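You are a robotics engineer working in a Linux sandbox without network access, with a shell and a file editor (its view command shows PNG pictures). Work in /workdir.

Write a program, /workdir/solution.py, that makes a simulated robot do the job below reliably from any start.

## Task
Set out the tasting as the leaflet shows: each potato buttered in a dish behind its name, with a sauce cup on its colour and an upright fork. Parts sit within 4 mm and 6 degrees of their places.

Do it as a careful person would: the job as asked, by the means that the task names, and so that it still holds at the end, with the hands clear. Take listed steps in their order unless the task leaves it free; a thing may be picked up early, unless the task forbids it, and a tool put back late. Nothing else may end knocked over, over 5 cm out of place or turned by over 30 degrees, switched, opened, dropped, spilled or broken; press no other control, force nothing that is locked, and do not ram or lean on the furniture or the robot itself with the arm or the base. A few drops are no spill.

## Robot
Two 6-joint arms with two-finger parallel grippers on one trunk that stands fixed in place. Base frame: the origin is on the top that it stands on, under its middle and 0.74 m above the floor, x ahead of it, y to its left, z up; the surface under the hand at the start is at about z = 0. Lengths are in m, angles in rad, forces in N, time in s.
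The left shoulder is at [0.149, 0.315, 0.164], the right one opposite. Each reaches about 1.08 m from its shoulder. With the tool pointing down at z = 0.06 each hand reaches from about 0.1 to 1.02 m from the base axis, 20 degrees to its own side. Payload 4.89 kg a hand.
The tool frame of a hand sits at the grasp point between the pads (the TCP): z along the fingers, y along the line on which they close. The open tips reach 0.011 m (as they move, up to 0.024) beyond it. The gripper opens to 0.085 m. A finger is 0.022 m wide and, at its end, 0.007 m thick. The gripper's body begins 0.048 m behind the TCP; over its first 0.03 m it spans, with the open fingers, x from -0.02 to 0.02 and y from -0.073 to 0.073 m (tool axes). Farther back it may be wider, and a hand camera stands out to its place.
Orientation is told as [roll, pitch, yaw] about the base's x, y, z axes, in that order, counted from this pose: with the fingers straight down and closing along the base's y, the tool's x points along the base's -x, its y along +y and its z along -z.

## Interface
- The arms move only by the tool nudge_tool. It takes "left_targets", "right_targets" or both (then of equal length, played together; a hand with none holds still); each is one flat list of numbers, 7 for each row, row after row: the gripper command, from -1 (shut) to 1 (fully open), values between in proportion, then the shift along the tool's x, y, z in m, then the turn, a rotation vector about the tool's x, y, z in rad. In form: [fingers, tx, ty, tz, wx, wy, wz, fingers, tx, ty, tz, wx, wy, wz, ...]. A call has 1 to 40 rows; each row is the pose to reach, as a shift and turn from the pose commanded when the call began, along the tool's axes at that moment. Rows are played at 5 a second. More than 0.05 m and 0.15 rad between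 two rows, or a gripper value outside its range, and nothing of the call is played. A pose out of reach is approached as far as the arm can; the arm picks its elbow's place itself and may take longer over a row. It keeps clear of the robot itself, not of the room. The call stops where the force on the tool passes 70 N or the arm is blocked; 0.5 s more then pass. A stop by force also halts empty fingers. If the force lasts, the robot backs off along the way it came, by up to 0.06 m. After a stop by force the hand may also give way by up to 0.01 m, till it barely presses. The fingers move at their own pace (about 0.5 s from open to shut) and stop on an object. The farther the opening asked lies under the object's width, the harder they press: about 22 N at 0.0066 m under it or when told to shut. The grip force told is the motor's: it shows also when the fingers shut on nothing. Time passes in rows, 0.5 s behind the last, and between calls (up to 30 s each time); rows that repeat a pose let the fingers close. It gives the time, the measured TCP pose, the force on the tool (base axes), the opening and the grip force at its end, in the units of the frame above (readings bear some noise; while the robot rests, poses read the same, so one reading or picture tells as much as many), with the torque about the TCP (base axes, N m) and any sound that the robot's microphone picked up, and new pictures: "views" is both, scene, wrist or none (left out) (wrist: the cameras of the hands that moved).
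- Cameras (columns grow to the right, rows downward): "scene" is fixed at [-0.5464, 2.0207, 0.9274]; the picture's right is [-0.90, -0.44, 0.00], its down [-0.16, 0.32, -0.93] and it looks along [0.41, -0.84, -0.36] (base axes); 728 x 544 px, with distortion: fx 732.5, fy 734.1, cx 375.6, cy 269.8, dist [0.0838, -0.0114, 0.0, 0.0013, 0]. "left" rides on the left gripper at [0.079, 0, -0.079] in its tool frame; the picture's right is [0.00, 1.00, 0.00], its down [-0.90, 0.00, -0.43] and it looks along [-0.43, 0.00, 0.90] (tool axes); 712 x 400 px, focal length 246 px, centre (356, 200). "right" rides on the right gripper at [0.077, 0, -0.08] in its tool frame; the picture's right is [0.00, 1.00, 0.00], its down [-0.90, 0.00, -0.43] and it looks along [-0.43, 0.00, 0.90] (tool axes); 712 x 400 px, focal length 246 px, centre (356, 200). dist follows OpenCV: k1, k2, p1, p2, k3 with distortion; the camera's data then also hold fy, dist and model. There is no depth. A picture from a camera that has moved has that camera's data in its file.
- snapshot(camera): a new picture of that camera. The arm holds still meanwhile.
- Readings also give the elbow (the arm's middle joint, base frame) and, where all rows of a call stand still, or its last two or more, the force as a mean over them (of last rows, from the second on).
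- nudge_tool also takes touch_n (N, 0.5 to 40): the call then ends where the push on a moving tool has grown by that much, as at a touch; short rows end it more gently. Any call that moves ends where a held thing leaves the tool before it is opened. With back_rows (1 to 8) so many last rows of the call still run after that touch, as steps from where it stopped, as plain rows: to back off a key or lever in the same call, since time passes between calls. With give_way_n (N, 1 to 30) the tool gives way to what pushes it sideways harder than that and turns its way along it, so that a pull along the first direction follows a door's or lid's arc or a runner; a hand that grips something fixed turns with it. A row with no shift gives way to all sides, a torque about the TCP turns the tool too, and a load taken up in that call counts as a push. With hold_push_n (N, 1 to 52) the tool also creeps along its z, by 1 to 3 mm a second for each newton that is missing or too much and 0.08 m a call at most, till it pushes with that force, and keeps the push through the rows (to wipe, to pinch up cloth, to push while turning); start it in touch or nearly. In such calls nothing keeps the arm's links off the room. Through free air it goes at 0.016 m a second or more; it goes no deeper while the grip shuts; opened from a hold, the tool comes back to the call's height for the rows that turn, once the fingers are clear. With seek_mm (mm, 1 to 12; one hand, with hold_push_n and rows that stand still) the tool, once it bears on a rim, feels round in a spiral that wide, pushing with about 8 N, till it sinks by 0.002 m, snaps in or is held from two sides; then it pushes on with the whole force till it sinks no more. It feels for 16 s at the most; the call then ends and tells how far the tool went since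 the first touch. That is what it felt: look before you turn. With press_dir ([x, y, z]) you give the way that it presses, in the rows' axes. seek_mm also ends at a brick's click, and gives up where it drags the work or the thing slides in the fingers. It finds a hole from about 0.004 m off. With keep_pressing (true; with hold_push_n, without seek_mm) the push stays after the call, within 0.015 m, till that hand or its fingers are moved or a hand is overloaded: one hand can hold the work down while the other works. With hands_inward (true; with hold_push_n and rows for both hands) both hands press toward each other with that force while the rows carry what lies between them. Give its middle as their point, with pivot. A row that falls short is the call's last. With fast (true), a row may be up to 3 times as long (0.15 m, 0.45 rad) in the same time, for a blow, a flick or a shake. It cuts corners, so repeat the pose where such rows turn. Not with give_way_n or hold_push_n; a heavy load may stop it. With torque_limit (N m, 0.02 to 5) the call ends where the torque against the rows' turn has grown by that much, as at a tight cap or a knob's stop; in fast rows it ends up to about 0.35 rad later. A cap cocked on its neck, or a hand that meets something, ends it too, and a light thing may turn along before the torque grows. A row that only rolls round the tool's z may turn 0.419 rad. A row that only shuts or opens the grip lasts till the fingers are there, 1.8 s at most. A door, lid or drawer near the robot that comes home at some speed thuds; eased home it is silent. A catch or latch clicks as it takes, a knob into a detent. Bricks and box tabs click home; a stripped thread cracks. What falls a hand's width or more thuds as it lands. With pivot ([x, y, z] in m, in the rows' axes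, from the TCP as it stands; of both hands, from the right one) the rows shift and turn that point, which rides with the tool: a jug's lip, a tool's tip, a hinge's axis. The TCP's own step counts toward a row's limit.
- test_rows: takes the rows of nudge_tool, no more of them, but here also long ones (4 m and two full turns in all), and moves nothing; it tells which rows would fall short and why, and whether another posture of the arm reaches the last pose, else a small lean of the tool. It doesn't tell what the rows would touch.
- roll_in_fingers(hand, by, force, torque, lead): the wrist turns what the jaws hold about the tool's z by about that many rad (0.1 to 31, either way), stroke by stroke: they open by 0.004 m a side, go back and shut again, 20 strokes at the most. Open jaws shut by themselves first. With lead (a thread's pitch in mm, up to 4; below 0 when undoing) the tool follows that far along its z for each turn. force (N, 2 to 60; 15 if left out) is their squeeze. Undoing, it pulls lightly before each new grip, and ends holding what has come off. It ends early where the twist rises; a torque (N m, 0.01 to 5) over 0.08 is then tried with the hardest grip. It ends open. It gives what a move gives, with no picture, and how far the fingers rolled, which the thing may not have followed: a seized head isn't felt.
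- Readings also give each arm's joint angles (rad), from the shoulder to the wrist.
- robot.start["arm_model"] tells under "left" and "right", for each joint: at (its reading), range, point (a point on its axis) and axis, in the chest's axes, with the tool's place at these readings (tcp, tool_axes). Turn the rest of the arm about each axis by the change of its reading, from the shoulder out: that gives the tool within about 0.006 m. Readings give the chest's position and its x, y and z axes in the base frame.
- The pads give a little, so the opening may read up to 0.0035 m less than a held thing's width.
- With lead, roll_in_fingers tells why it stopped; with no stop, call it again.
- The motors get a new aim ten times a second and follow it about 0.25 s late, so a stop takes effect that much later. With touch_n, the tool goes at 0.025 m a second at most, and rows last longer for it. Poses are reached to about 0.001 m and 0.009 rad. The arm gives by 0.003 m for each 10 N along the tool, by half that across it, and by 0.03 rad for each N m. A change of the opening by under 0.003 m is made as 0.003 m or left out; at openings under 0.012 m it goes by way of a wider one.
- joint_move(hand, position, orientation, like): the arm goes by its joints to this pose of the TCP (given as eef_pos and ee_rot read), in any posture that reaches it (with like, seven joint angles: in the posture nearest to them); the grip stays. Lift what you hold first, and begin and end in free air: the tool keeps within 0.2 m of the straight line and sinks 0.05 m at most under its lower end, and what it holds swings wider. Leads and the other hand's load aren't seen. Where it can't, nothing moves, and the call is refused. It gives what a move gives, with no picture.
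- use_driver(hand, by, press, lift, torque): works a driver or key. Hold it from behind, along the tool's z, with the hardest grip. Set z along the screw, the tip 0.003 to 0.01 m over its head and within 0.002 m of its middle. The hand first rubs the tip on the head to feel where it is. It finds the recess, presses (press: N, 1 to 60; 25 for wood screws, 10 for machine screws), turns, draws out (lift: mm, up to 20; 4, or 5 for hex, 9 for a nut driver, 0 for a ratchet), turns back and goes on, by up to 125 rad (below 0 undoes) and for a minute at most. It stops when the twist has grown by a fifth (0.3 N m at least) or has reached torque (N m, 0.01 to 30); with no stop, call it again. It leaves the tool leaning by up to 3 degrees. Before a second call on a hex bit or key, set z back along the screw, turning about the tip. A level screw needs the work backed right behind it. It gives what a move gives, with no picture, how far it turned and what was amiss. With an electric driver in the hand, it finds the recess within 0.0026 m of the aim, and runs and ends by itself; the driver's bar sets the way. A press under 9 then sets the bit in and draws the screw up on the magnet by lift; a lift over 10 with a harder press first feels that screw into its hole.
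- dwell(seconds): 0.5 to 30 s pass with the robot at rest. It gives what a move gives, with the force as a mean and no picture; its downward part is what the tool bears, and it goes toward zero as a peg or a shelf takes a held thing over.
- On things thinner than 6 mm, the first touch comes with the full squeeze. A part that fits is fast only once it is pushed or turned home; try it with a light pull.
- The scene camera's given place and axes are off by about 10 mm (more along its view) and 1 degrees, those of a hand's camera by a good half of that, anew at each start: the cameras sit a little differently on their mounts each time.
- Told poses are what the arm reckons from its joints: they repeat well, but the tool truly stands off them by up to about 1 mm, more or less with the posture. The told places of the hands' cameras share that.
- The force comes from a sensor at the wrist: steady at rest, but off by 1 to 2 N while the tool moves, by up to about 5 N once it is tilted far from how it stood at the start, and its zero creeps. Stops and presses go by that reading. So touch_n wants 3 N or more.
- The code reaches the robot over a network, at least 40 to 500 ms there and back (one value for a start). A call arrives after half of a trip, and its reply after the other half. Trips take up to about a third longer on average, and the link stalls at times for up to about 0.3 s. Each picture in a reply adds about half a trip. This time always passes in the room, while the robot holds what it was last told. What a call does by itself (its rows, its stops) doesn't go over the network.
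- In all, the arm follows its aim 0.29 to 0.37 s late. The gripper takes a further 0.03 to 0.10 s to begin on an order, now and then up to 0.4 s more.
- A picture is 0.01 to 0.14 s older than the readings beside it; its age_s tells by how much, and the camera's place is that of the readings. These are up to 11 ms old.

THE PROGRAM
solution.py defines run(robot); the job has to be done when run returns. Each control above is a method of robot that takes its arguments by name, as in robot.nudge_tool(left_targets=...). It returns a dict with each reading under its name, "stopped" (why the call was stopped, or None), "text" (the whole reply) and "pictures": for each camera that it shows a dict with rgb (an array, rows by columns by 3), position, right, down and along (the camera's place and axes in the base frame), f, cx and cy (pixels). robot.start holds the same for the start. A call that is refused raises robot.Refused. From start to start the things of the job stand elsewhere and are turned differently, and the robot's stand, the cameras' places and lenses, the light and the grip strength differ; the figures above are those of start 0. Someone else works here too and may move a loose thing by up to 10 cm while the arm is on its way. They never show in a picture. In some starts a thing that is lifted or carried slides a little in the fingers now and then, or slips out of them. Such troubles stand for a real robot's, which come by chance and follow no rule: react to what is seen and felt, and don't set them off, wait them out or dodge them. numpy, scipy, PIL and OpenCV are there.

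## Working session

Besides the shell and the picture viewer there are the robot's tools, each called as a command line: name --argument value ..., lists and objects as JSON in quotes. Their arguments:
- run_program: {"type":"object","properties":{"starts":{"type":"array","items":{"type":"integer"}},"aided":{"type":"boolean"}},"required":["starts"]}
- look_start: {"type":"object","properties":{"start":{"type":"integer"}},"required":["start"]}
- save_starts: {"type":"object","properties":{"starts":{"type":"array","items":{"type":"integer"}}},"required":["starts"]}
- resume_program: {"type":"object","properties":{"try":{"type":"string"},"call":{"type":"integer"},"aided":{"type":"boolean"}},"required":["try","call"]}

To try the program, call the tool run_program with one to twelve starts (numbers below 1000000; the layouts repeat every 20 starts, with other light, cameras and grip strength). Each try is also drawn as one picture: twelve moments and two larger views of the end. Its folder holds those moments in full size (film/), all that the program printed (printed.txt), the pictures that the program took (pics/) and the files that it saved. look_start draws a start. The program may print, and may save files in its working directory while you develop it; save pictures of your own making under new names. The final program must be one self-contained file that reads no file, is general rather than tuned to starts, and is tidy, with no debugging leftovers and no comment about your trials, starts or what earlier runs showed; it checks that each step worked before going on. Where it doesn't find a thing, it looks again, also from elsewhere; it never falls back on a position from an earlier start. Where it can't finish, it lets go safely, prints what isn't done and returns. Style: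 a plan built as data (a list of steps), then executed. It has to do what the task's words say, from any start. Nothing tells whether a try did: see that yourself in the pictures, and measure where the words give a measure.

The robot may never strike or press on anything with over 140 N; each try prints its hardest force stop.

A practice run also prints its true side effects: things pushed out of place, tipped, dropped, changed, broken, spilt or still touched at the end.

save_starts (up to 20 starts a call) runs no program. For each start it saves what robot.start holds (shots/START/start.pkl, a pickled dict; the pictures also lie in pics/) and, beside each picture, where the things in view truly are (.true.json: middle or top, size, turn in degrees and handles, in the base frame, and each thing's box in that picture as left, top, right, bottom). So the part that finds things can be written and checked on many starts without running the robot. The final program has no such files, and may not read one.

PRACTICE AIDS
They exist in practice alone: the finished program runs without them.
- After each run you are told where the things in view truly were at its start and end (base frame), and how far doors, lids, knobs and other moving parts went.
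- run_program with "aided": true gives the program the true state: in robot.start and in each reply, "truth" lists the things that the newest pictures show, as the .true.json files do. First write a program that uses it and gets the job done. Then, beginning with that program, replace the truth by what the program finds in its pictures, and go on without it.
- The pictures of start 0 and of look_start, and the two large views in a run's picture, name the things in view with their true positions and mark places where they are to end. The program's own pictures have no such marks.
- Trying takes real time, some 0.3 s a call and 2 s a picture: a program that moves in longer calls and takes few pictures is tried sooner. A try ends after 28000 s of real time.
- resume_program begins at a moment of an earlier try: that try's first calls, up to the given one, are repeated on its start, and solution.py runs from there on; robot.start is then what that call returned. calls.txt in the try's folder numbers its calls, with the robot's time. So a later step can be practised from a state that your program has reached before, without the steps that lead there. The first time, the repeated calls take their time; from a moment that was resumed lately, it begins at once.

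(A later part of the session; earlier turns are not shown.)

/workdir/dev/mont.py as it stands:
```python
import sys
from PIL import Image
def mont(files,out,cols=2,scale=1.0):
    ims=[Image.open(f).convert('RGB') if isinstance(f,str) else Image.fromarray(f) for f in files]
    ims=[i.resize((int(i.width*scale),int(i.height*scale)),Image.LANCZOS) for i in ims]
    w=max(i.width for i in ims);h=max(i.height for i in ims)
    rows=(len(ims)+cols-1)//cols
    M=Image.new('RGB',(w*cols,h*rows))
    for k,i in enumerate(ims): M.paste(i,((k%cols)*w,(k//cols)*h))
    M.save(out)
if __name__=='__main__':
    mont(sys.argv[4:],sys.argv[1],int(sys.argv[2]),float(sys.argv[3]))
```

```bash
cd /workdir && grep -E "^==|^!!|purple potato|view (8[0-9]|9[0-5])$" runs/022_start0/out.txt | awk '/== setting out the potato at PURPLE/,/== setting out the sauce cup at PURPLE/' | cut -c1-200; echo; awk '/== setting out the fork at RUSSET/,/== putting right the dish at GOLD/' runs/022_start0/out.txt | grep -v "track.* ok" | grep -v "^   test" | cut -c1-190 | head -120
```

```text
== setting out the potato at PURPLE
  track the purple potato ok [0.89, 0.89] moved [-0.6 -0.   0. ]  | err [-1.   0.1 -0.4] 1.3 tilt 0
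  track the purple potato ok [0.75, 0.74] moved [-0.1  0.3  0. ]  | err [-1.   0.3 -0.4] 1.1 tilt 0
!! DROP the purple potato at row 19/18 [390. -96.  88.]
!! setting out the potato at PURPLE: the purple potato slipped out of the fingers
  cand the purple potato 1.9s 0.86@39,-9 0.64@39,-10 0.61@39,-9 0.61@39,-10 0.52@37,-9 0.49@40,-10 0.48@38,-9 0.47@38,-10 0.41@40,-10 0.39@39,-11
  found the purple potato [389.7 -94.5  23.8] yaw 1.2 lean 0.0 | err [-0.3  0.5 -0.7] 0.2 tilt 0
== setting out the butter cube at RUSSET
== setting out the butter cube at RED
!! DROP the yellow butter cube at row 9/32 [ 320. -236.   82.]
!! setting out the butter cube at RED: the yellow butter cube slipped out of the fingers
  view 80
  view 81
  track the purple potato ok [0.76, 0.76, 0.53, 0.76] moved [0.1 0.4 0. ] SEAT 2.7mm 1.3deg 
  view 82
  view 83
  view 84
  view 85
== setting out the butter cube at GOLD
  view 86
  view 87
  view 88
  view 89
== setting out the butter cube at PURPLE
  view 90
  view 91
!! DROP the yellow butter cube at row 13/23 [ 272. -116.   83.]
!! setting out the butter cube at PURPLE: the yellow butter cube slipped out of the fingers
  view 92
  view 93
  view 94
  track the purple potato ok [0.78, 0.62, 0.78, 0.63] moved [0.4 0.  0. ] SEAT 3.1mm 1.5deg 
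  view 95
!! setting out the butter cube at PURPLE: the hand met something on its way down to the yellow butter cube
!! setting out the butter cube at PURPLE: the potato at PURPLE is missing
== setting out the sauce cup at PURPLE

== setting out the fork at RUSSET
  grasp right cost 1.06 tilt 0.75 side -15 spin 180 w 0.0120 open 0.0280 2.5s
   #614 t998.6 r n17 [ 209.  -389.4  145.9] [0.004, 0.752, -0.201] ask 28.0 op 27.7/0.0 F[0.5, -0.2, -1.2] 
  view 129
   #616 t1005.6 r n29 [ 209.7 -390.8   56.8] [-0.005, 0.749, -0.207] ask 28.0 op 27.7/0.1 F[0.2, -0.9, -1.5] 
  view 130
   #618 t1007.2 r n2 [ 209.7 -390.8   56.9] [-0.005, 0.749, -0.206] ask 28.0 op 27.7/0.1 F[0.3, -0.7, -1.4] 
   #619 t1008.4 r n1 [ 209.7 -390.8   56.8] [0.003, 0.754, -0.2] ask 15.0 op 14.4/0.1 F[0.0, -0.5, -1.3] 
   #620 t1010.7 r n1 [ 209.8 -390.9   56.8] [0.003, 0.754, -0.2] ask 6.0 op 12.2/22.1 F[0.2, -0.5, -1.2] 
   #621 t1013.3 r n8 [ 209.4 -390.8   95.9] [0.003, 0.752, -0.201] ask 6.0 op 12.2/21.9 F[-0.3, -0.9, -2.5] 
   #622 t1022.1 r n40 [400.3 113.8 136. ] [0.007, 0.756, 2.878] ask 6.0 op 12.2/21.5 F[-3.3, 0.9, 0.1] 
   #623 t1024.8 r n9 [454.1 158.1  82.6] [-0.002, 0.749, 2.873] ask 6.0 op 12.2/21.9 F[-3.0, 1.2, 1.0] 
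  view 131
  hold unmoved 0.24 [0.33, 0.34, 0.36, 0.38, 0.16, 0.15, 0.14, 0.28, 0.27, 0.19] slid [-0.  0.  0.] [-0.  0.  0.] | err [ 0.7 85.  26.6] 0.7 tilt 0
  boardfit n 0 0.00 [0. 0.]
   #625 t1026.5 r n3 [454.1 158.1  82.9] [-0.002, 0.749, 2.873] ask 6.0 op 12.2/21.8 F[-2.9, 1.0, 0.6] 
   #626 t1032.9 r n28 [453.3 158.1  56.7] [-0.002, 0.749, 2.873] ask 6.0 op 12.2/21.6 F[-3.2, 1.0, 0.7] 
   #627 t1034.1 r n1 [453.3 158.2  56.7] [-0.002, 0.749, 2.864] ask 18.0 op 17.5/0.0 F[-3.0, 1.3, 1.0] 
   #628 t1036.3 r n7 [453.1 158.1 146.8] [-0.002, 0.749, 2.864] ask 18.0 op 17.5/0.2 F[-3.2, 1.2, -0.1] 
  view 132
  track the brown fork LOST [0.32, 0.32] moved [0. 0. 0.] SEAT 0.0mm 0.0deg | err [ 0.5 84.9  0.5] 0.6 tilt 0
!! setting out the fork at RUSSET: the brown fork is not seen in its place
   #631 t1043.5 r n29 [436.2  86.3 187.8] [0.0, -0.16, 0.002] ask 85.0 op 85.1/0.0 F[-0.4, 0.3, 0.1] 
  view 133
   #634 t1046.0 r n6 [486.  155.7 186.5] [-0.003, 0.14, 0.004] ask 85.0 op 85.1/0.2 F[0.2, -0.4, -0.6] 
  view 134
   #637 t1048.3 r n6 [435.5 226.  187.1] [0.0, -0.159, -0.004] ask 85.0 op 85.1/0.1 F[-0.4, 0.4, 0.1] 
  view 135
  board [380.7  30.8   0. ] yaw -0.1 lean 0.0 [([0.363, 0.03, 0.012], -91.0)]
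  board [381.4  31.2   0. ] yaw -0.1 lean 0.0 [([0.363, 0.03, 0.012], -91.0)]
  track the white dish LOST [0.38, 0.76, 0.52, 0.77] moved [0. 0. 0.] SEAT 0.6mm 0.3deg | err [18.1  1.2 -0.8] 1.1 tilt 0
  track the white dish LOST [0.41, 0.82, 0.82, 0.82] moved [0. 0. 0.] SEAT 1.2mm 1.3deg | err [18.2 84.  -0.8] -0.5 tilt 0
  track the russet potato LOST [0.34, 0.67, 0.92, 0.67] moved [0. 0. 0.] SEAT 1.5mm 0.2deg | err [17.4  0.8  0. ] 0.0 tilt 0
  track the red potato LOST [0.2, 0.93, 0.93, 0.93] moved [0. 0. 0.] SEAT 0.7mm 0.7deg | err [18.1  0.9  0. ] -0.5 tilt 0
  track the gold potato LOST [0.31, 0.79, 0.79, 0.79] moved [0. 0. 0.] SEAT 0.9mm 3.1deg | err [18.   1.6  0. ] 0.8 tilt 0
  track the yellow butter cube LOST [0.26, 0.47, 0.47, 0.71] moved [0. 0. 0.] SEAT 1.0mm 0.6deg | err [18.2  1.4 -0.8] 0.4 tilt 0
  track the yellow butter cube LOST [0.31, 0.79, 0.79, 0.79] moved [0. 0. 0.] SEAT 0.7mm 0.2deg | err [ 16.9 -82.3  -0.8] -0.4 tilt 0
  track the yellow butter cube LOST [0.37, 0.75, 0.75, 0.76] moved [0. 0. 0.] SEAT 1.1mm 0.2deg | err [17.4  1.9 -0.8] 0.0 tilt 0
  track the brown fork LOST [0.19, 0.55, 0.55, 0.36] moved [0. 0. 0.] SEAT 0.2mm 0.0deg | err [18.1  1.9  0.5] 0.9 tilt 0
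  track the brown fork LOST [0.16, 0.31, 0.44, 0.36] moved [0. 0. 0.] SEAT 0.6mm 0.0deg | err [17.8  2.4  0.5] 0.9 tilt 0
  cand the brown fork 1.1s 0.67@46,16 0.51@46,-1 0.43@46,7 0.35@46,-2
  cand the white dish 14.5s 0.88@39,7 0.85@39,16 0.83@39,15 0.50@57,17 0.49@57,16 0.46@57,17 0.44@56,19 0.41@52,18 0.40@38,23 0.37@55,6 0.36@57,20 0.36@56,16
  cand the russet potato 10.6s 0.90@39,16 0.42@36,23 0.41@36,23 0.41@36,22 0.40@36,23 0.38@36,23 0.36@37,23 0.36@36,23
  cand the red potato 4.0s 0.88@39,7 0.59@39,8
  cand the gold potato 4.3s 0.78@39,-1 0.77@39,-1 0.60@39,-1 0.58@39,-1 0.55@39,-1 0.52@39,-0 0.47@38,-1 0.36@36,-0
  cand the yellow butter cube 3.7s 0.57@39,16 0.43@40,7 0.42@40,18 0.41@38,16 0.41@38,6 0.40@40,14 0.39@40,15 0.38@39,6 0.37@40,5 0.37@38,17
  cand the brown fork 35.1s 0.56@49,7 0.54@49,9 0.51@49,9 0.47@30,24 0.47@48,-9 0.45@49,23 0.45@48,2 0.44@48,19 0.44@47,20 0.43@48,21 0.42@48,20 0.42@44,25 0.41@49,7 0.40@49,20 0.40@48,-4 0.
  found the brown fork [461.6 156.2   8. ] yaw -0.1 lean 0.0 | err [ 0.6 85.2  0.5] 0.9 tilt 0
  grasp right cost 0.18 tilt 0.75 side 105 spin 0 w 0.0120 open 0.0280 0.1s
   #642 t1084.4 r n20 [460.3 163.4 146.8] [-0.004, 0.749, 1.824] ask 28.0 op 28.5/0.2 F[-2.7, 0.6, -1.4] 
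  view 136
   #644 t1091.7 r n30 [459.6 165.1  56.3] [-0.002, 0.751, 1.833] ask 28.0 op 28.5/0.0 F[-3.1, 0.5, -1.3] 
  view 137
   #646 t1093.3 r n2 [460.2 164.2  56.3] [-0.002, 0.751, 1.833] ask 28.0 op 28.5/0.1 F[-2.8, 0.4, -0.6] 
   #647 t1094.5 r n1 [460.3 164.2  56.3] [-0.002, 0.751, 1.824] ask 15.0 op 14.4/0.1 F[-2.9, 0.2, -1.0] 
   #648 t1100.3 r n1 [460.1 164.2  56.3] [-0.002, 0.749, 1.824] ask 6.0 op 12.2/8.8 F[-3.7, 0.3, -0.8] 
   #649 t1102.8 r n8 [459.9 164.1  96.2] [-0.002, 0.749, 1.833] ask 6.0 op 12.2/9.5 F[-3.1, 1.2, -0.9] 
   #650 t1104.4 r n4 [476.7 164.1  82.5] [0.01, 0.751, 1.833] ask 6.0 op 12.2/9.0 F[-2.9, 0.6, -0.6] 
  view 138
  hold unmoved 0.14 [0.19, 0.45, 0.44, 0.4, 0.18, 0.2, 0.2, 0.37, 0.38, 0.42] slid [0. 0. 0.] [ 0. -0. -0.] | err [17.7 85.4 26.5] 0.6 tilt 0
  boardfit n 40 0.07 [-0.2 -0. ]
   #653 t1109.8 r n20 [403.3 -38.4 187.7] [-0.003, 0.113, 0.007] ask 6.0 op 12.2/8.7 F[0.2, 0.3, -0.8] 
  view 139
   #656 t1112.2 r n6 [451.6  30.9 174.2] [0.002, 0.422, -0.007] ask 6.0 op 12.2/9.0 F[0.3, -0.7, -1.3] 
  view 140
   #659 t1114.6 r n6 [402.1 101.1 187.7] [-0.002, 0.122, 0.004] ask 6.0 op 12.2/9.2 F[0.3, -0.5, -1.0] 
  view 141
   #661 t1121.7 r n5 [402.1 100.9 208. ] [0.0, 0.122, 0.004] ask 6.0 op 12.2/9.6 F[0.1, 0.1, -1.0] 
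   #662 t1128.5 r n30 [476.7 164.5  82.4] [0.005, 0.747, 1.831] ask 6.0 op 12.2/9.0 F[-2.9, 0.5, -0.3] 
  view 142
  hold unmoved 0.24 [0.32, 0.43, 0.4, 0.4, 0.22, 0.23, 0.23, 0.26, 0.37, 0.4] slid [ 0. -0.  0.] [ 0.  0. -0.] | err [17.7 85.8 26.4] 0.7 tilt 0
  boardfit n 40 0.11 [-0.2 -0.1]
   #665 t1133.8 r n20 [402.5 -38.9 187.5] [-0.002, 0.113, 0.0] ask 6.0 op 12.2/9.5 F[0.6, 0.0, -0.4] 
  view 143
   #668 t1136.2 r n6 [450.6  31.4 173.9] [0.0, 0.421, 0.005] ask 6.0 op 12.2/9.2 F[0.3, -0.7, -1.3] 
  view 144
   #671 t1138.6 r n6 [403.4 101.5 187.7] [0.002, 0.124, -0.002] ask 6.0 op 12.2/9.1 F[0.5, -0.8, -0.9] 
  view 145
   #673 t1145.6 r n5 [403.1 101.2 207.4] [0.002, 0.126, -0.002] ask 6.0 op 12.2/9.3 F[0.0, -0.2, -1.3] 
   #674 t1152.5 r n30 [477.5 163.8  82.9] [-0.007, 0.749, 1.82] ask 6.0 op 12.2/9.2 F[-2.9, 0.3, -0.5] 
  view 146
  hold unmoved 0.12 [0.18, 0.34, 0.36, 0.33, 0.23, 0.22, 0.21, 0.35, 0.37, 0.42] slid [-0.  0.  0.] [ 0.  0. -0.] | err [18.5 85.1 26.9] 0.6 tilt 0
  boardfit n 40 0.09 [0.1 0. ]
   #677 t1157.8 r n20 [403.6 -37.7 188.4] [-0.005, 0.121, 0.003] ask 6.0 op 12.2/9.4 F[0.3, -0.3, -1.2] 
  view 147
   #680 t1160.2 r n6 [450.9  30.8 174.3] [0.002, 0.419, 0.002] ask 6.0 op 12.2/9.5 F[-0.3, -0.4, -1.6] 
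  view 148
   #683 t1162.6 r n6 [403.1 101.  187.7] [-0.002, 0.12, 0.002] ask 6.0 op 12.2/9.0 F[0.4, -0.4, -0.8] 
  view 149
   #685 t1169.1 r n5 [403.1 100.9 207.3] [-0.002, 0.122, 0.002] ask 6.0 op 12.2/8.9 F[0.4, -0.8, -0.9] 
   #686 t1176.0 r n30 [476.6 165.2  83.4] [0.002, 0.746, 1.829] ask 6.0 op 12.2/9.3 F[-2.9, 0.2, -1.1] 
   #687 t1178.9 r n36 [476.7 165.1  74.8] [0.002, 0.747, 1.829] ask 6.0 op 12.2/8.8 F[-3.2, 0.8, -0.5] stopped in row 11 (right hand): the force on the tool changed by as much as was asked; 
   #688 t1180.1 r n1 [476.7 165.1  74.8] [0.002, 0.747, 1.829] ask 18.0 op 18.2/0.1 F[-3.1, 0.6, -1.0] 
   #689 t1182.3 r n7 [476.6 165.2 164.2] [0.002, 0.746, 1.829] ask 18.0 op 18.2/0.0 F[-3.0, 0.3, -1.8] 
!! setting out the fork at RUSSET: the brown fork did not go into its place and was put down
   #691 t1187.1 r n19 [442.3  87.8 185.8] [0.002, -0.224, -0.003] ask 85.0 op 85.1/0.1 F[0.0, 0.3, -0.6] 
  view 150
   #694 t1189.5 r n6 [492.6 157.  187.8] [-0.005, 0.082, -0.002] ask 85.0 op 85.1/0.1 F[0.1, -0.3, -0.7] 
  view 151
   #697 t1191.9 r n6 [442.8 228.  185.9] [0.003, -0.224, 0.0] ask 85.0 op 85.1/0.0 F[0.0, 0.3, 0.2] 
  view 152
  cand the brown fork 1.4s 0.51@48,16 0.47@46,7 0.43@49,15 0.40@49,16 0.38@49,16
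  cand the white dish 14.4s 0.89@39,7 0.84@39,16 0.47@53,-2 0.45@57,16 0.44@57,17 0.43@56,19 0.40@53,-1 0.39@52,-1 0.38@54,9 0.37@58,-5 0.37@55,6 0.37@55,7 0.36@56,-6 0.36@57,20
  cand the yellow butter cube 3.5s 0.83@39,16 0.81@39,7 0.80@39,7 0.69@39,-1 0.68@39,-1 0.59@39,-1 0.37@41,15 0.37@36,1 0.35@41,16
  found the yellow butter cube [389.  -12.3  52.2] yaw -0.7 lean 0.0 | err [-0.  -0.3 -1.5] -0.7 tilt 0
  found the yellow butter cube [389.3  73.1  53.2] yaw -0.6 lean 0.0 | err [ -0.7 -82.9  -0.6] -0.6 tilt 0
  found the yellow butter cube [390.  156.7  52.7] yaw -0.1 lean 0.0 | err [-0.   0.7 -1.1] -0.1 tilt 0
  found the brown fork [479.9 156.8   8. ] yaw -0.1 lean 0.0 | err [18.9 85.8  0.5] 0.9 tilt 0
  found the brown fork [461.2  72.2   8. ] yaw -0.1 lean 0.0 | err [0.2 1.2 0.5] 0.9 tilt 0
== checking the board
   #700 t1219.7 r n10 [435.8 -39.2 186.7] [0.0, -0.162, 0.005] ask 85.0 op 85.1/0.1 F[0.0, 0.2, -0.2] 
  view 153
   #703 t1222.1 r n6 [486.6  30.6 187.2] [0.002, 0.145, -0.002] ask 85.0 op 85.1/0.0 F[0.4, -0.5, -0.7] 
  view 154
   #706 t1224.5 r n6 [435.7 101.3 186.8] [-0.004, -0.157, -0.004] ask 85.0 op 85.1/0.0 F[-0.2, 0.2, -0.5] 
  view 155
  track the white dish LOST [0.23, 0.77, 0.76, 0.57] moved [0. 0. 0.] SEAT 1.6mm 1.5deg | err [18.5  0.8 -0.8] -0.6 tilt 0
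  track the purple potato LOST [0.38, 0.6, 0.59, 0.59] moved [0. 0. 0.] SEAT 3.1mm 1.5deg 
  track the brown fork LOST [0.14, 0.5, 0.5, 0.37] moved [0. 0. 0.] SEAT 0.5mm 0.0deg | err [18.4  1.6  0.5] -0.1 tilt 0
  cand the white dish 13.8s 0.88@39,7 0.85@39,-10 0.82@39,16 0.81@39,16 0.79@39,16 0.75@39,-9 0.74@39,-9 0.67@39,7 0.63@39,15 0.53@39,16 0.47@56,19 0.43@58,-5 0.40@57,19
```

```bash
cd /workdir && awk '/== setting out the potato at RUSSET/,/== setting out the potato at RED/' runs/022_start1/out.txt | grep -vE "track the (white|red|gold|purple|yellow|brown).* ok" | grep -v "^   test" | grep -vE " n1 " | cut -c1-200
```

```text
== setting out the potato at RUSSET
   #150 t236.1 l n21 [363.5 680.9 280.3] [0.0, -0.002, -0.007] ask 85.0 op 84.8/0.0 F[0.2, -0.2, -0.3] 
  grasp right cost 0.01 tilt 0.15 side -0 spin 0 w 0.0434 open 0.0594 0.3s
   #154 t239.9 r n12 [ 444.9 -282.3  101.1] [-0.002, 0.15, 0.026] ask 59.4 op 59.2/0.0 F[0.1, 0.8, 0.5] 
  view 37
  track the russet potato ok [0.95, 0.95] moved [-0.3 -0.3  0. ]  | err [ 0.4 -0.6  0.3] -0.1 tilt 0
   #156 t244.8 r n20 [ 445.5 -282.6   41.2] [-0.002, 0.152, 0.035] ask 59.4 op 59.2/0.0 F[0.2, 0.6, 0.6] 
  view 38
  track the russet potato ok [0.91, 0.91] moved [-0.1  0.   0. ]  | err [ 0.3 -0.6  0.3] 0.2 tilt 0
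   #158 t246.2 r n2 [ 445.4 -282.6   41.2] [-0.002, 0.152, 0.035] ask 59.4 op 59.2/0.0 F[0.2, 0.4, 0.7] 
   #167 t258.0 r n9 [ 445.  -282.4   84.7] [-0.001, 0.15, 0.044] ask 42.3 op 42.3/2.9 F[0.7, 0.5, -0.4] 
!! DROP the russet potato at row 5/30 [ 353. -220.   86.]
   #168 t260.3 r n8 [ 316.7 -194.    86. ] [0.004, 0.146, 0.043] ask 42.3 op 47.2/0.1 F[0.2, 0.2, 0.2] 
   #171 t263.9 r n5 [ 316.8 -193.9  146.1] [0.004, 0.148, 0.043] ask 49.4 op 49.2/0.1 F[0.0, 0.4, -0.2] 
!! setting out the potato at RUSSET: the russet potato slipped out of the fingers
   #173 t265.9 r n6 [ 374.  -264.7  177.8] [0.002, 0.352, 0.0] ask 85.0 op 85.3/0.0 F[0.2, 0.5, 0.6] 
  view 39
   #176 t268.0 r n6 [ 418.2 -193.4  153.5] [-0.007, 0.658, -0.002] ask 85.0 op 85.3/0.0 F[0.9, 1.3, 1.5] 
  view 40
   #179 t270.2 r n6 [ 373.9 -124.3  178.4] [0.0, 0.358, -0.005] ask 85.0 op 85.3/0.0 F[0.5, 0.6, 0.7] 
  view 41
  cand the russet potato 10.6s 0.79@37,-24 0.78@37,-24 0.56@23,-29 0.51@23,-28 0.49@23,-28 0.47@23,-37 0.45@23,-32 0.42@23,-32 0.42@22,-39 0.42@23,-37 0.41@23,-33 0.40@23,-30 0.35@23,-26
  found the russet potato [ 370.6 -242.     8.7] yaw -2.5 lean 0.0 | err [0.6 1.  0.2] -0.5 tilt 33
  grasp right cost 0.40 tilt 0.45 side -0 spin 0 w 0.0434 open 0.0594 0.2s
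   #184 t284.7 r n7 [ 380.  -242.3  106.7] [0.007, 0.447, -0.038] ask 59.4 op 59.2/0.0 F[0.8, 0.9, 0.5] 
  view 42
  track the russet potato ok [0.72, 0.72] moved [-0.2 -0.1  0. ]  | err [0.4 0.9 0.2] -0.5 tilt 33
   #186 t289.7 r n20 [ 379.6 -242.5   47.2] [-0.005, 0.452, -0.044] ask 59.4 op 59.2/0.0 F[0.4, 0.9, 0.7] 
  view 43
  track the russet potato ok [0.62, 0.62] moved [-0.5 -0.4  0. ]  | err [-0.1  0.5  0.2] -0.3 tilt 33
   #188 t291.1 r n2 [ 378.3 -242.9   47.4] [-0.002, 0.445, -0.041] ask 59.4 op 59.2/0.0 F[0.7, 0.8, 0.7] 
   #191 t294.4 r n8 [ 378.5 -242.7   71.8] [0.002, 0.447, -0.038] ask 42.3 op 42.0/2.1 F[0.5, 1.1, -0.2] stopped in row 5 (right hand): the held thing left the tool; the commanded pose is now the meas
   #192 t296.2 r n5 [ 378.7 -242.8   91.4] [0.002, 0.448, -0.038] ask 42.3 op 42.0/1.4 F[0.3, 0.9, 0.0] 
   #193 t302.7 r n29 [375.9 150.9  89.1] [0.0, 0.446, 0.047] ask 42.3 op 41.3/0.1 F[-0.1, 0.8, 0.6] 
   #195 t305.6 r n5 [376.8 151.1 149.4] [0.002, 0.446, 0.047] ask 49.4 op 49.2/0.1 F[0.5, 0.6, 0.7] 
!! setting out the potato at RUSSET: the russet potato slipped out of the fingers
   #197 t307.6 r n6 [396.7  80.8 186.3] [-0.003, 0.174, 0.003] ask 85.0 op 85.3/0.1 F[0.3, 0.9, 0.1] 
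  view 44
   #200 t309.7 r n6 [444.5 150.5 170.8] [0.0, 0.468, -0.005] ask 85.0 op 85.3/0.0 F[0.7, 1.3, 0.9] 
  view 45
   #203 t311.9 r n6 [396.5 220.9 186.5] [0.004, 0.174, 0.002] ask 85.0 op 85.3/0.0 F[0.1, 0.5, -0.1] 
  view 46
  cand the russet potato 9.1s 0.37@48,15 0.37@58,-5
   #206 t323.7 r n5 [413.6 156.6 189.3] [0.0, 0.028, 0.001] ask 85.0 op 85.3/0.0 F[0.3, 1.0, -0.5] 
  view 47
   #209 t325.8 r n6 [463.6 226.8 179.2] [0.0, 0.319, 0.003] ask 85.0 op 85.3/0.1 F[0.4, 0.4, 0.8] 
  view 48
   #212 t327.9 r n6 [414.5 297.3 189.1] [-0.004, 0.028, -0.002] ask 85.0 op 85.3/0.0 F[0.5, 0.6, 0.0] 
  view 49
  track the pink sauce cup ok [0.8, 0.79, 0.8, 0.8] moved [1.5 0.3 0. ]  
  track the orange sauce cup ok [0.78, 0.78, 0.78, 0.78] moved [ 2.5 -0.2  0. ]  | err [ 0.4 -0.2  0.1] -0.4 tilt 0
  cand the russet potato 8.4s 0.38@55,16 0.35@30,22 0.35@28,21
   #215 t340.6 r n12 [417.1 -43.2 188.6] [0.0, -0.008, 0.002] ask 85.0 op 85.3/0.0 F[-0.2, 0.4, 0.4] 
  view 50
   #218 t342.8 r n6 [468.3  27.9 182.3] [0.0, 0.29, 0.0] ask 85.0 op 85.3/0.2 F[0.4, 1.0, 0.9] 
  view 51
   #221 t344.9 r n6 [417.7  97.2 188.8] [0.0, -0.007, 0.0] ask 85.0 op 85.3/0.0 F[-0.1, 0.7, -0.3] 
  view 52
  cand the russet potato 10.5s 0.65@31,-18 0.65@31,-19 0.64@31,-18 0.63@31,-18 0.43@57,-5 0.42@58,-15 0.41@59,-14 0.41@57,-20 0.40@59,-17 0.40@48,17 0.39@59,-17 0.38@56,-4 0.38@59,-14 0.37@58,-14 0.37
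  found the russet potato [ 310.2 -184.     2.4] yaw 17.4 lean 6.2 | err [-0.1 -2.4 -1.2] 2.4 tilt 84
  grasp right cost 2.29 tilt 0.15 side -90 spin 0 w 0.0760 open 0.0850 0.4s
   #226 t360.8 r n15 [ 308.  -187.5   91.1] [0.096, 0.201, -1.25] ask 85.0 op 85.3/0.0 F[0.5, 0.8, -0.1] 
  view 53
  track the russet potato LOST [0.49, 0.5] moved [0. 0. 0.]  | err [-0.1 -2.4 -1.2] 2.4 tilt 84
!! setting out the potato at RUSSET: the russet potato is not where it was
   #229 t364.9 r n15 [ 371.3 -255.8  176.8] [0.002, 0.37, -0.002] ask 85.0 op 85.3/0.0 F[0.4, 1.4, 1.0] 
  view 54
   #232 t367.0 r n6 [ 415.2 -184.7  151.8] [0.002, 0.675, 0.002] ask 85.0 op 85.3/0.0 F[0.8, 1.4, 1.5] 
  view 55
   #235 t369.1 r n6 [ 371.2 -115.7  176.6] [0.002, 0.377, 0.002] ask 85.0 op 85.3/0.1 F[0.6, 0.3, 0.8] 
  view 56
  cand the russet potato 10.4s 0.65@31,-18 0.64@31,-19 0.58@31,-18 0.57@23,-28 0.54@23,-29 0.53@23,-28 0.52@23,-28 0.50@23,-29 0.50@23,-28 0.49@32,-18 0.45@23,-39 0.43@22,-32 0.43@23,-32 0.42@23,-38 0
  found the russet potato [ 309.5 -183.     3. ] yaw 18.4 lean 0.0 | err [ 0.5 -0.  -0.5] 3.4 tilt 84
  grasp right cost 2.00 tilt 0.15 side -90 spin 0 w 0.0760 open 0.0850 0.3s
   #240 t384.8 r n15 [ 310.7 -184.8   92.5] [0.0, 0.148, -1.246] ask 85.0 op 85.3/0.0 F[0.2, 0.8, 0.4] 
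  view 57
  track the russet potato ok [0.57, 0.49] moved [ 0.8 -0.9  0. ]  | err [ 1.3 -1.  -0.5] -0.3 tilt 84
   #242 t389.8 r n20 [ 310.  -184.9   33.1] [-0.002, 0.148, -1.319] ask 85.0 op 85.3/0.1 F[0.7, 0.3, 0.1] 
  view 58
  track the russet potato ok [0.62, 0.62] moved [ 1.3 -0.8  0. ]  | err [ 2.6 -1.8 -0.5] -2.6 tilt 84
   #244 t391.1 r n2 [ 312.1 -186.9   33.1] [-0.002, 0.148, -1.353] ask 85.0 op 85.3/0.0 F[0.6, 0.4, -0.1] 
   #258 t409.2 r n9 [ 312.  -186.2   78. ] [0.0, 0.148, -1.353] ask 73.9 op 74.0/1.8 F[0.4, 0.5, -0.7] 
   #259 t415.1 r n26 [367.8 149.3  81.6] [0.0, 0.152, -1.524] ask 73.9 op 74.0/1.4 F[0.6, 0.9, -1.1] 
  view 59
  hold unmoved 0.38 [0.56, 0.71, 0.64, 0.57, 0.37, 0.51, 0.63, 0.59, 0.57, 0.32] slid [ 0. -0.  0.] [-0.  0. -0.] | err [ 0.7 -2.2 -0.6] -2.3 tilt 84
  boardfit n 41 0.98 [0.2 0.4]
   #261 t416.6 r n3 [367.  149.2  68.6] [0.0, 0.152, -1.524] ask 73.9 op 74.0/1.5 F[1.0, 0.5, 0.0] 
   #262 t420.2 r n15 [366.8 150.2  55.8] [0.0, 0.152, -1.524] ask 73.9 op 74.0/1.9 F[0.6, 0.2, 1.6] 
   #264 t423.0 r n5 [367.  150.1 114.6] [0.0, 0.154, -1.523] ask 82.0 op 82.0/0.1 F[0.7, 0.7, -0.2] 
  view 60
  track the russet potato ok [0.67, 0.67] moved [-1.7 -0.1  0. ] SEAT 1.7mm 0.4deg | err [-0.4 -3.1 -4. ] -2.7 tilt 84
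== setting out the potato at RED
```

```bash
cd /workdir/runs/022_start1 && python ../../dev/mont.py /tmp/m.png 2 1.0 v040.png v042.png v043.png v055.png v057.png v060.png
```

```text
(no output)
```

View /tmp/m.png

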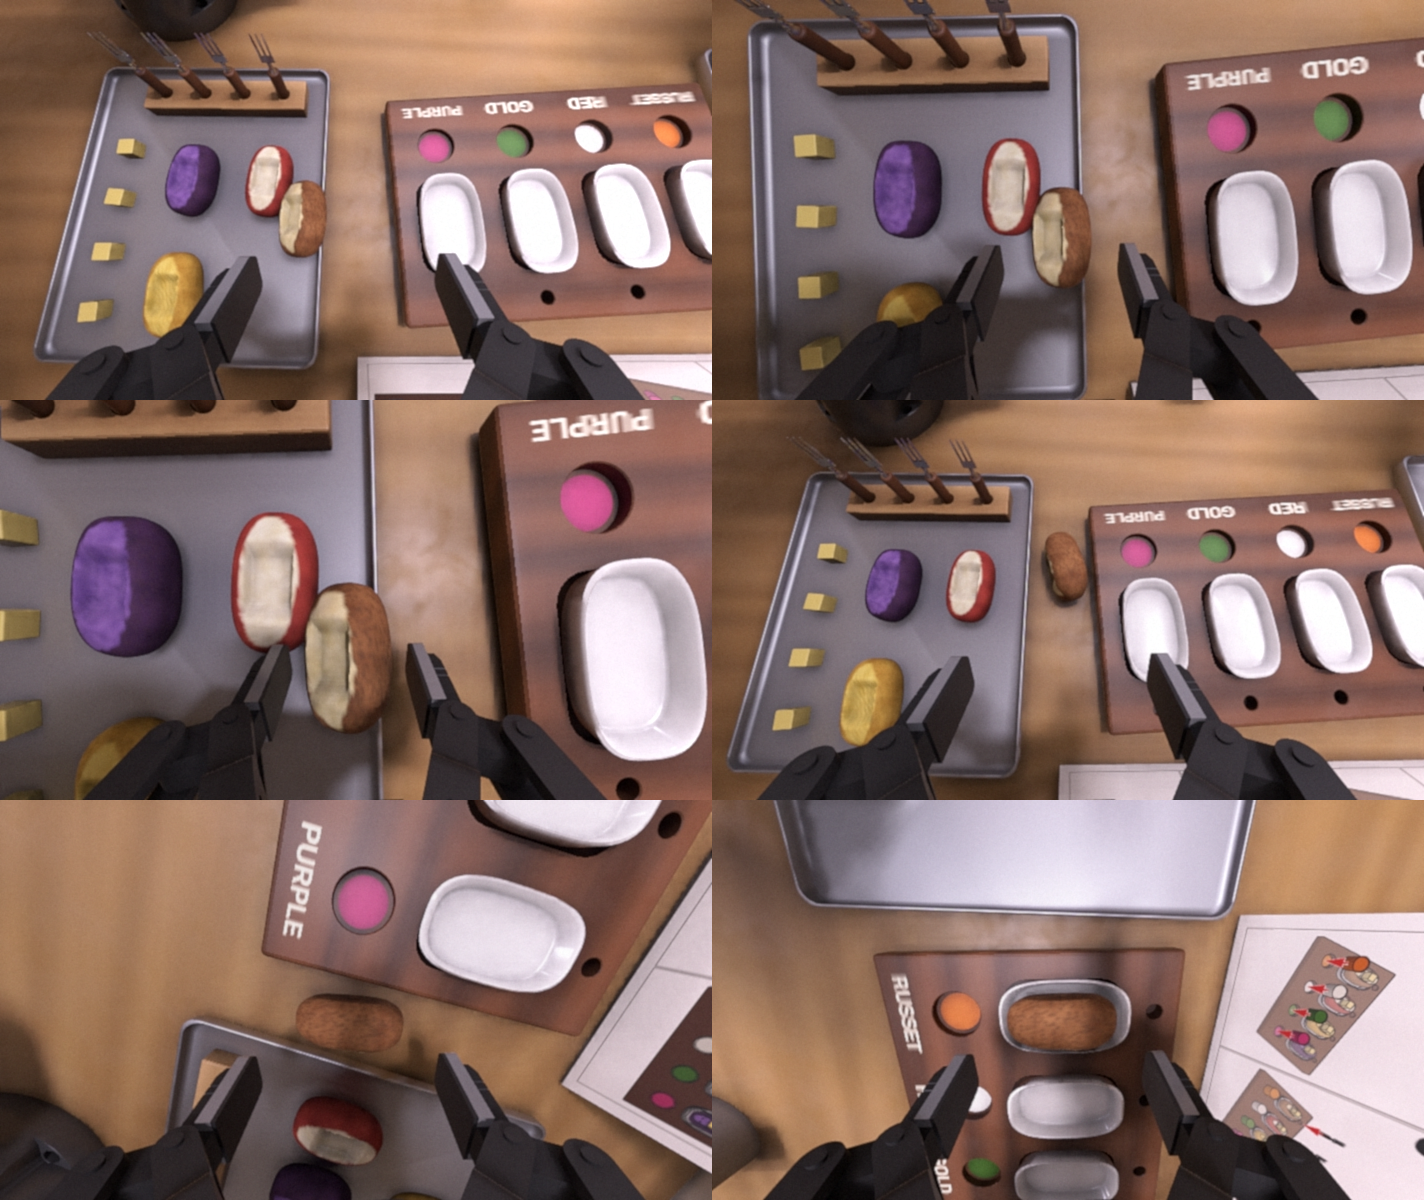

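```bash
cd /workdir && for s in 1 2 3; do echo "--- $s"; awk '/== setting out the fork at PURPLE/,/== checking the board/' runs/022_start$s/out.txt | grep -E "^==|^!!|found|grasp|view|hold|cand|LOST|stopped" | cut -c1-170 | awk '/view/{v=v" "$2; next}{if(v!="")print "  views"v; v=""; print}' | awk '/no way/{n++; if(n>1) skip=1} /^==/{skip=0;n=0} !skip'; done
```

```text
--- 1
== setting out the fork at PURPLE
  grasp right cost 0.01 tilt 0.75 side 90 spin 0 w 0.0120 open 0.0280 0.3s
  views 115 116 117
  hold unmoved 0.21 [0.22, 0.43, 0.41, 0.37, 0.22, 0.2, 0.23, 0.25, 0.32, 0.36] slid [0. 0. 0.] [ 0. -0.  0.] | err [ 0.  -0.1 -0.3] 0.1 tilt 0
  views 118
== setting out the fork at GOLD
  grasp right cost 0.01 tilt 0.75 side 90 spin 0 w 0.0120 open 0.0280 0.2s
  views 119 120 121
  hold unmoved 0.26 [0.42, 0.44, 0.47, 0.47, 0.24, 0.23, 0.22, 0.28, 0.28, 0.27] slid [-0. -0.  0.] [-0.  0. -0.] | err [ 0.7 -0.7  0.6] 1.6 tilt 0
  views 122
== setting out the fork at RED
  grasp right cost 0.01 tilt 0.75 side 90 spin 0 w 0.0120 open 0.0280 0.3s
  views 123 124
!! DROP the brown fork at row 22/30 [392.  53. 136.]
!! setting out the fork at RED: the brown fork slipped out of the fingers
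  views 125 126 127
  track the yellow butter cube LOST [0.46, 0.33, 0.25, 0.46] moved [0. 0. 0.] SEAT 2.5mm 1.3deg | err [  4.1  -1.6 -15.8] -1.5 tilt 9
  cand the brown fork 1.5s 0.46@39,2 0.45@39,2
  cand the yellow butter cube 4.6s 0.84@37,15 0.83@37,15 0.63@37,15 0.43@37,-1 0.41@37,14 0.39@36,-2 0.37@40,-2 0.37@35,-1 0.37@37,14
  found the brown fork [393.7  22.2   8. ] yaw 2.8 lean 0.0 | err [  0.7  -0.8 -15.5] 2.8 tilt 0
  grasp right cost 0.31 tilt 0.45 side 90 spin 0 w 0.0120 open 0.0280 0.2s
  views 128 129 130
  hold unmoved 0.33 [0.33, 0.37, 0.35, 0.33, 0.27, 0.36, 0.37, 0.33, 0.37, 0.34] slid [ 0. -0. -0.] [ 0. -0.  0.] | err [  0.4  -0.3 -15.6] 2.8 tilt 1
  views 131
== setting out the fork at RUSSET
  grasp right cost 0.01 tilt 0.75 side 90 spin 0 w 0.0120 open 0.0280 0.4s
  views 132 133
!! DROP the brown fork at row 12/38 [ 389. -174.   96.]
!! setting out the fork at RUSSET: the brown fork slipped out of the fingers
  views 134 135 136
  cand the brown fork 1.3s 0.36@53,-9
  cand the brown fork 35.6s 0.71@43,-22 0.67@43,-22 0.60@27,-15 0.59@48,-14 0.59@43,-15 0.59@46,-14 0.56@25,-15 0.55@37,-15 0.54@39,-15 0.52@49,-15 0.52@49,-14 0.49@47,-6
  found the brown fork [ 430.9 -223.2    6.6] yaw 45.1 lean 90.0 | err [ 13.4 -93.6 -48.4] 42.1 tilt 0
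!! setting out the fork at RUSSET: there is no way to take the brown fork
  views 137 138 139
  cand the brown fork 1.3s 0.37@54,-9
  cand the brown fork 39.3s 0.66@43,-22 0.53@47,-15 0.53@32,-15 0.51@44,-15 0.51@49,-5 0.50@47,-5 0.50@47,-6 0.49@49,-4 0.49@49,-14 0.49@47,-15 0.48@33,-15 0.47@47,-14 0.
  found the brown fork [ 430.4 -223.5    7.3] yaw 44.7 lean 90.0 | err [ 13.1 -94.  -47.7] 41.7 tilt 0
== checking the board
--- 2
== setting out the fork at PURPLE
  grasp right cost 0.01 tilt 0.75 side 90 spin 0 w 0.0120 open 0.0280 0.3s
  views 105 106 107
  hold unmoved 0.27 [0.29, 0.38, 0.42, 0.39, 0.36, 0.37, 0.41, 0.27, 0.26, 0.27] slid [ 0. -0.  0.] [ 0. -0.  0.] | err [ 0.  -0.3 -0.4] 5.3 tilt 1
  views 108
== setting out the fork at GOLD
  grasp right cost 0.01 tilt 0.75 side 90 spin 0 w 0.0120 open 0.0280 0.2s
  views 109 110
!! DROP the brown fork at row 24/27 [449. -15. 126.]
!! setting out the fork at GOLD: the brown fork slipped out of the fingers
  views 111 112 113
  cand the brown fork 1.3s
  cand the brown fork 35.7s 0.71@43,-1 0.68@43,-2 0.67@43,-2 0.57@42,-3 0.50@46,10 0.48@43,-2 0.44@48,-11 0.44@45,8 0.44@45,7 0.43@43,-3 0.41@45,8 0.40@49,-16 0.38@47,-14
  found the brown fork [427.6 -14.2  30.4] yaw 76.6 lean 90.0 | err [0.6 1.  0.4] -0.4 tilt 90
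!! setting out the fork at GOLD: there is no way to take the brown fork
  views 114 115 116
  cand the brown fork 1.2s 0.36@54,-17
  cand the brown fork 36.5s 0.66@43,-1 0.51@42,-4 0.50@47,-7 0.48@46,10 0.48@48,-12 0.48@47,-13 0.48@48,-15 0.47@42,-4 0.46@48,-15 0.46@46,8 0.45@44,6 0.41@28,23 0.40@28,
  found the brown fork [428.8 -13.8  29.8] yaw 77.8 lean 90.0 | err [ 0.9  1.7 -0.2] 0.8 tilt 90
== setting out the fork at RED
  grasp right cost 0.02 tilt 0.75 side 90 spin 0 w 0.0120 open 0.0280 0.3s
  views 126 127 128
  hold unmoved 0.22 [0.27, 0.38, 0.33, 0.36, 0.19, 0.14, 0.17, 0.35, 0.39, 0.45] slid [ 0. -0.  0.] [-0. -0.  0.] | err [0.1 0.1 0.7] -0.7 tilt 0
   #570 t1168.9 r n28 [446.1  69.4  76.9] [0.007, 0.754, 1.616] ask 6.0 op 12.0/15.2 F[1.0, 0.4, 0.0] stopped in row 11 (right hand): the force on the tool changed by as 
   #572 t1173.4 r n27 [445.6  71.1  76.6] [-0.003, 0.749, 1.609] ask 6.0 op 12.0/15.3 F[0.8, 0.7, 0.1] stopped in row 11 (right hand): the force on the tool changed by as
   #574 t1177.9 r n27 [444.4  70.9  76.4] [-0.003, 0.749, 1.609] ask 6.0 op 12.0/15.2 F[1.1, 0.8, -0.4] stopped in row 11 (right hand): the force on the tool changed by a
   #576 t1182.5 r n28 [444.1  68.1  76.4] [-0.004, 0.749, 1.609] ask 6.0 op 12.0/14.7 F[1.2, 0.1, -0.2] stopped in row 11 (right hand): the force on the tool changed by a
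   #578 t1187.2 r n28 [446.1  66.1  76.5] [0.007, 0.754, 1.625] ask 6.0 op 12.0/15.4 F[1.3, 0.9, 0.3] stopped in row 11 (right hand): the force on the tool changed by as 
   #580 t1191.9 r n27 [448.   68.4  75.5] [-0.004, 0.749, 1.602] ask 6.0 op 12.0/15.3 F[1.0, 0.2, 0.3] stopped in row 12 (right hand): the force on the tool changed by as
   #582 t1196.7 r n28 [448.3  69.9  75.1] [0.007, 0.752, 1.62] ask 6.0 op 12.0/15.3 F[1.2, 0.6, -0.4] stopped in row 12 (right hand): the force on the tool changed by as 
   #584 t1201.5 r n28 [445.8  64.3  75.5] [-0.004, 0.749, 1.613] ask 6.0 op 12.0/15.2 F[1.1, 0.4, -0.5] stopped in row 12 (right hand): the force on the tool changed by a
   #586 t1206.9 r n28 [446.3  74.8  73.9] [0.005, 0.752, 1.609] ask 6.0 op 12.0/15.6 F[1.2, 0.2, -0.5] stopped in row 14 (right hand): the force on the tool changed by as
  views 129 130 131 132
  hold unmoved 0.18 [0.21, 0.37, 0.42, 0.42, 0.31, 0.26, 0.3, 0.16, 0.18, 0.17] slid [-0.  0.  0.] [ 0. -0.  0.] | err [ 0.2 -2.5 -1.6] -6.7 tilt 8
   #600 t1230.9 r n28 [445.9  69.6  73.8] [-0.003, 0.75, 1.609] ask 6.0 op 12.0/15.5 F[1.0, 0.7, -0.4] stopped in row 14 (right hand): the force on the tool changed by as
   #602 t1236.1 r n27 [445.5  71.4  73.2] [0.008, 0.747, 1.618] ask 6.0 op 12.0/16.3 F[1.2, 0.5, -0.8] stopped in row 15 (right hand): the force on the tool changed by as
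   #604 t1241.8 r n28 [444.1  70.4  72.6] [-0.008, 0.749, 1.607] ask 6.0 op 12.0/15.6 F[1.6, 0.8, 0.0] stopped in row 15 (right hand): the force on the tool changed by as
   #606 t1247.2 r n28 [444.7  68.3  72.2] [0.002, 0.754, 1.614] ask 6.0 op 12.0/15.0 F[1.3, 0.4, -0.6] stopped in row 16 (right hand): the force on the tool changed by as
   #608 t1252.7 r n28 [445.8  66.4  72.2] [0.002, 0.747, 1.615] ask 6.0 op 12.0/15.4 F[1.3, -0.2, 0.2] stopped in row 16 (right hand): the force on the tool changed by as
   #610 t1258.2 r n27 [448.1  67.3  72. ] [0.002, 0.749, 1.613] ask 6.0 op 12.0/16.0 F[1.3, 0.4, -0.5] stopped in row 16 (right hand): the force on the tool changed by as
   #612 t1264.0 r n28 [447.4  70.5  70.8] [0.002, 0.749, 1.613] ask 6.0 op 12.0/16.0 F[0.9, 0.4, -0.4] stopped in row 17 (right hand): the force on the tool changed by as
   #614 t1270.0 r n28 [446.5  64.7  70.6] [-0.005, 0.756, 1.609] ask 6.0 op 12.0/15.2 F[1.6, 1.0, -0.3] stopped in row 17 (right hand): the force on the tool changed by a
   #616 t1276.2 r n27 [446.4  73.9  69.5] [0.002, 0.749, 1.614] ask 6.0 op 12.0/15.0 F[1.2, 0.8, -0.2] stopped in row 18 (right hand): the force on the tool changed by as
  views 133 134 135 136
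  hold unmoved 0.18 [0.25, 0.29, 0.22, 0.21, 0.28, 0.31, 0.36, 0.14, 0.1, 0.08] slid [-0. -0.  0.] [-0. -0. -0.] | err [ 0.1 -2.8 -6.5] -8.1 tilt 7
   #630 t1301.1 r n28 [445.7  69.3  69.6] [0.002, 0.749, 1.614] ask 6.0 op 12.0/15.9 F[1.5, 0.0, -0.5] stopped in row 19 (right hand): the force on the tool changed by as
   #632 t1307.5 r n28 [446.1  71.9  69. ] [0.002, 0.749, 1.614] ask 6.0 op 12.0/15.7 F[1.3, 0.1, -0.3] stopped in row 19 (right hand): the force on the tool changed by as
   #634 t1313.9 r n28 [444.5  70.4  69.1] [0.002, 0.749, 1.614] ask 6.0 op 12.0/15.2 F[1.6, 0.0, 0.4] stopped in row 19 (right hand): the force on the tool changed by as 
   #636 t1320.2 r n27 [444.2  67.9  68.9] [0.002, 0.749, 1.614] ask 6.0 op 12.0/15.7 F[1.1, 0.7, -0.3] stopped in row 19 (right hand): the force on the tool changed by as
   #638 t1326.6 r n28 [446.   66.9  68.4] [0.002, 0.749, 1.614] ask 6.0 op 12.0/15.9 F[1.6, 0.6, -0.8] stopped in row 19 (right hand): the force on the tool changed by as
  views 137
  track the brown fork LOST [0.0, 0.22] moved [0. 0. 0.] SEAT 0.0mm 0.0deg | err [ 8.3 34.1 25.5] 14.4 tilt 90
!! setting out the fork at RED: the brown fork is not seen in its place
  views 138 139 140
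  cand the brown fork 1.2s 0.40@54,-1
  cand the brown fork 33.2s 0.82@43,-2 0.81@43,-2 0.72@43,7 0.72@43,-2 0.64@43,-2 0.60@43,7 0.48@43,7 0.47@42,18 0.46@43,2 0.46@49,-17 0.46@47,10 0.45@43,10 0.43@48,-16 0
  found the brown fork [428.7 -17.8  30.3] yaw 78.1 lean 90.0 | err [0.5 1.7 0.3] 0.1 tilt 90
  found the brown fork [426.3  66.4  30.3] yaw 89.6 lean 90.0 | err [-0.4  1.9  0.3] 13.6 tilt 89
!! setting out the fork at RED: there is no way to take the brown fork
  views 141 142 143
  cand the brown fork 1.2s
  cand the brown fork 30.6s 0.64@43,7 0.48@45,3 0.48@42,18 0.43@47,-11 0.42@43,4 0.41@48,-12 0.40@41,19 0.39@42,6 0.38@28,-9 0.37@48,-4 0.37@28,-9 0.37@48,-7 0.35@34,-8
  found the brown fork [426.7  66.9  31.1] yaw 90.6 lean 90.0 | err [-0.8  2.4  1.1] 14.6 tilt 89
== setting out the fork at RUSSET
  grasp right cost 1.09 tilt 0.75 side -15 spin 180 w 0.0120 open 0.0280 2.4s
  views 153 154
!! DROP the brown fork at row 36/49 [389.   9. 136.]
!! setting out the fork at RUSSET: the brown fork slipped out of the fingers
  views 155 156 157
  cand the brown fork 1.3s 0.42@54,-17 0.39@54,-17
  cand the brown fork 40.4s 0.71@43,7 0.65@42,-1 0.53@43,8 0.49@41,18 0.49@46,-1 0.48@46,2 0.47@42,19 0.47@42,18 0.46@48,-16 0.45@48,-9 0.44@46,2 0.41@40,19 0.40@48,-7 0.
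  found the brown fork [424.2 -12.2  42.4] yaw -171.5 lean 97.0 | err [ 33.3 -40.3   6.6] 20.5 tilt 90
  found the brown fork [426.9  66.5  30.5] yaw 91.0 lean 90.0 | err [-0.8  2.   0.5] 15.0 tilt 89
!! setting out the fork at RUSSET: there is no way to take the brown fork
  views 158 159 160
  cand the brown fork 1.3s 0.36@54,-18 0.36@54,-17
  cand the brown fork 35.8s 0.68@42,-1 0.49@43,-1 0.45@44,-0 0.43@48,-10 0.43@43,5 0.43@42,5 0.42@32,-15 0.42@47,-7 0.41@42,2 0.40@48,-7 0.40@47,-13 0.37@48,-6 0.36@48,-1
  found the brown fork [424.2 -11.7  41.8] yaw 156.8 lean 96.2 | err [ 33.4 -40.1   6.7] -11.2 tilt 90
== checking the board
--- 3
== setting out the fork at PURPLE
  grasp right cost 0.01 tilt 0.75 side 90 spin 0 w 0.0120 open 0.0280 0.3s
  views 90 91 92
  hold unmoved 0.26 [0.27, 0.38, 0.34, 0.32, 0.3, 0.31, 0.3, 0.25, 0.28, 0.31] slid [0. 0. 0.] [ 0. -0. -0.] | err [ 0.5  0.4 -0.4] 0.1 tilt 1
  views 93
== setting out the fork at GOLD
  grasp right cost 0.01 tilt 0.75 side 90 spin 0 w 0.0120 open 0.0280 0.2s
  views 94 95 96
  hold unmoved 0.21 [0.34, 0.36, 0.36, 0.34, 0.29, 0.29, 0.29, 0.21, 0.21, 0.27] slid [0. 0. 0.] [-0. -0. -0.] | err [ 0.2 -1.1  1.1] 0.1 tilt 1
  views 97
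== setting out the fork at RED
  grasp right cost 0.01 tilt 0.75 side 90 spin 0 w 0.0120 open 0.0280 0.3s
  views 98 99 100
  hold unmoved 0.20 [0.17, 0.24, 0.22, 0.24, 0.3, 0.28, 0.26, 0.15, 0.17, 0.23] slid [-0.  0.  0.] [0. 0. 0.] | err [ 0.4 -0.3  0.2] 3.0 tilt 1
  views 101
== setting out the fork at RUSSET
  grasp right cost 0.01 tilt 0.75 side 90 spin 0 w 0.0120 open 0.0280 0.3s
  views 102 103
!! DROP the brown fork at row 20/34 [376.   5. 136.]
!! setting out the fork at RUSSET: the brown fork slipped out of the fingers
  views 104 105 106
  cand the brown fork 1.3s 0.35@41,-7
  cand the brown fork 43.0s 0.63@42,-3 0.55@42,-3 0.46@37,26 0.45@36,26 0.44@42,27 0.44@40,27 0.43@35,26 0.43@34,26 0.42@49,-8 0.42@38,26 0.42@31,26 0.41@49,-2 0.40@28,25
  found the brown fork [417.  -27.9  28.4] yaw -91.0 lean 90.0 | err [ -9.8  22.6 -26.6] -1.0 tilt 0
!! setting out the fork at RUSSET: there is no way to take the brown fork
  views 107 108 109
  cand the brown fork 1.3s 0.39@53,-9 0.38@44,6 0.36@44,10
  cand the brown fork 38.2s 0.70@42,-3 0.42@49,-5 0.40@54,-9 0.39@49,-0 0.39@49,9 0.39@49,8 0.38@54,-9 0.38@54,-18 0.36@64,-13
  found the brown fork [416.2 -27.5  28.1] yaw -90.9 lean 90.0 | err [-10.6  23.  -26.9] -0.9 tilt 0
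== checking the board
```

```bash
cd /workdir/runs && python ../dev/mont.py /tmp/m.png 2 1.0 022_start1/v126.png 022_start1/v138.png 022_start2/v112.png 022_start2/v128.png 022_start2/v156.png 022_start3/v108.png
```

```text
(no output)
```

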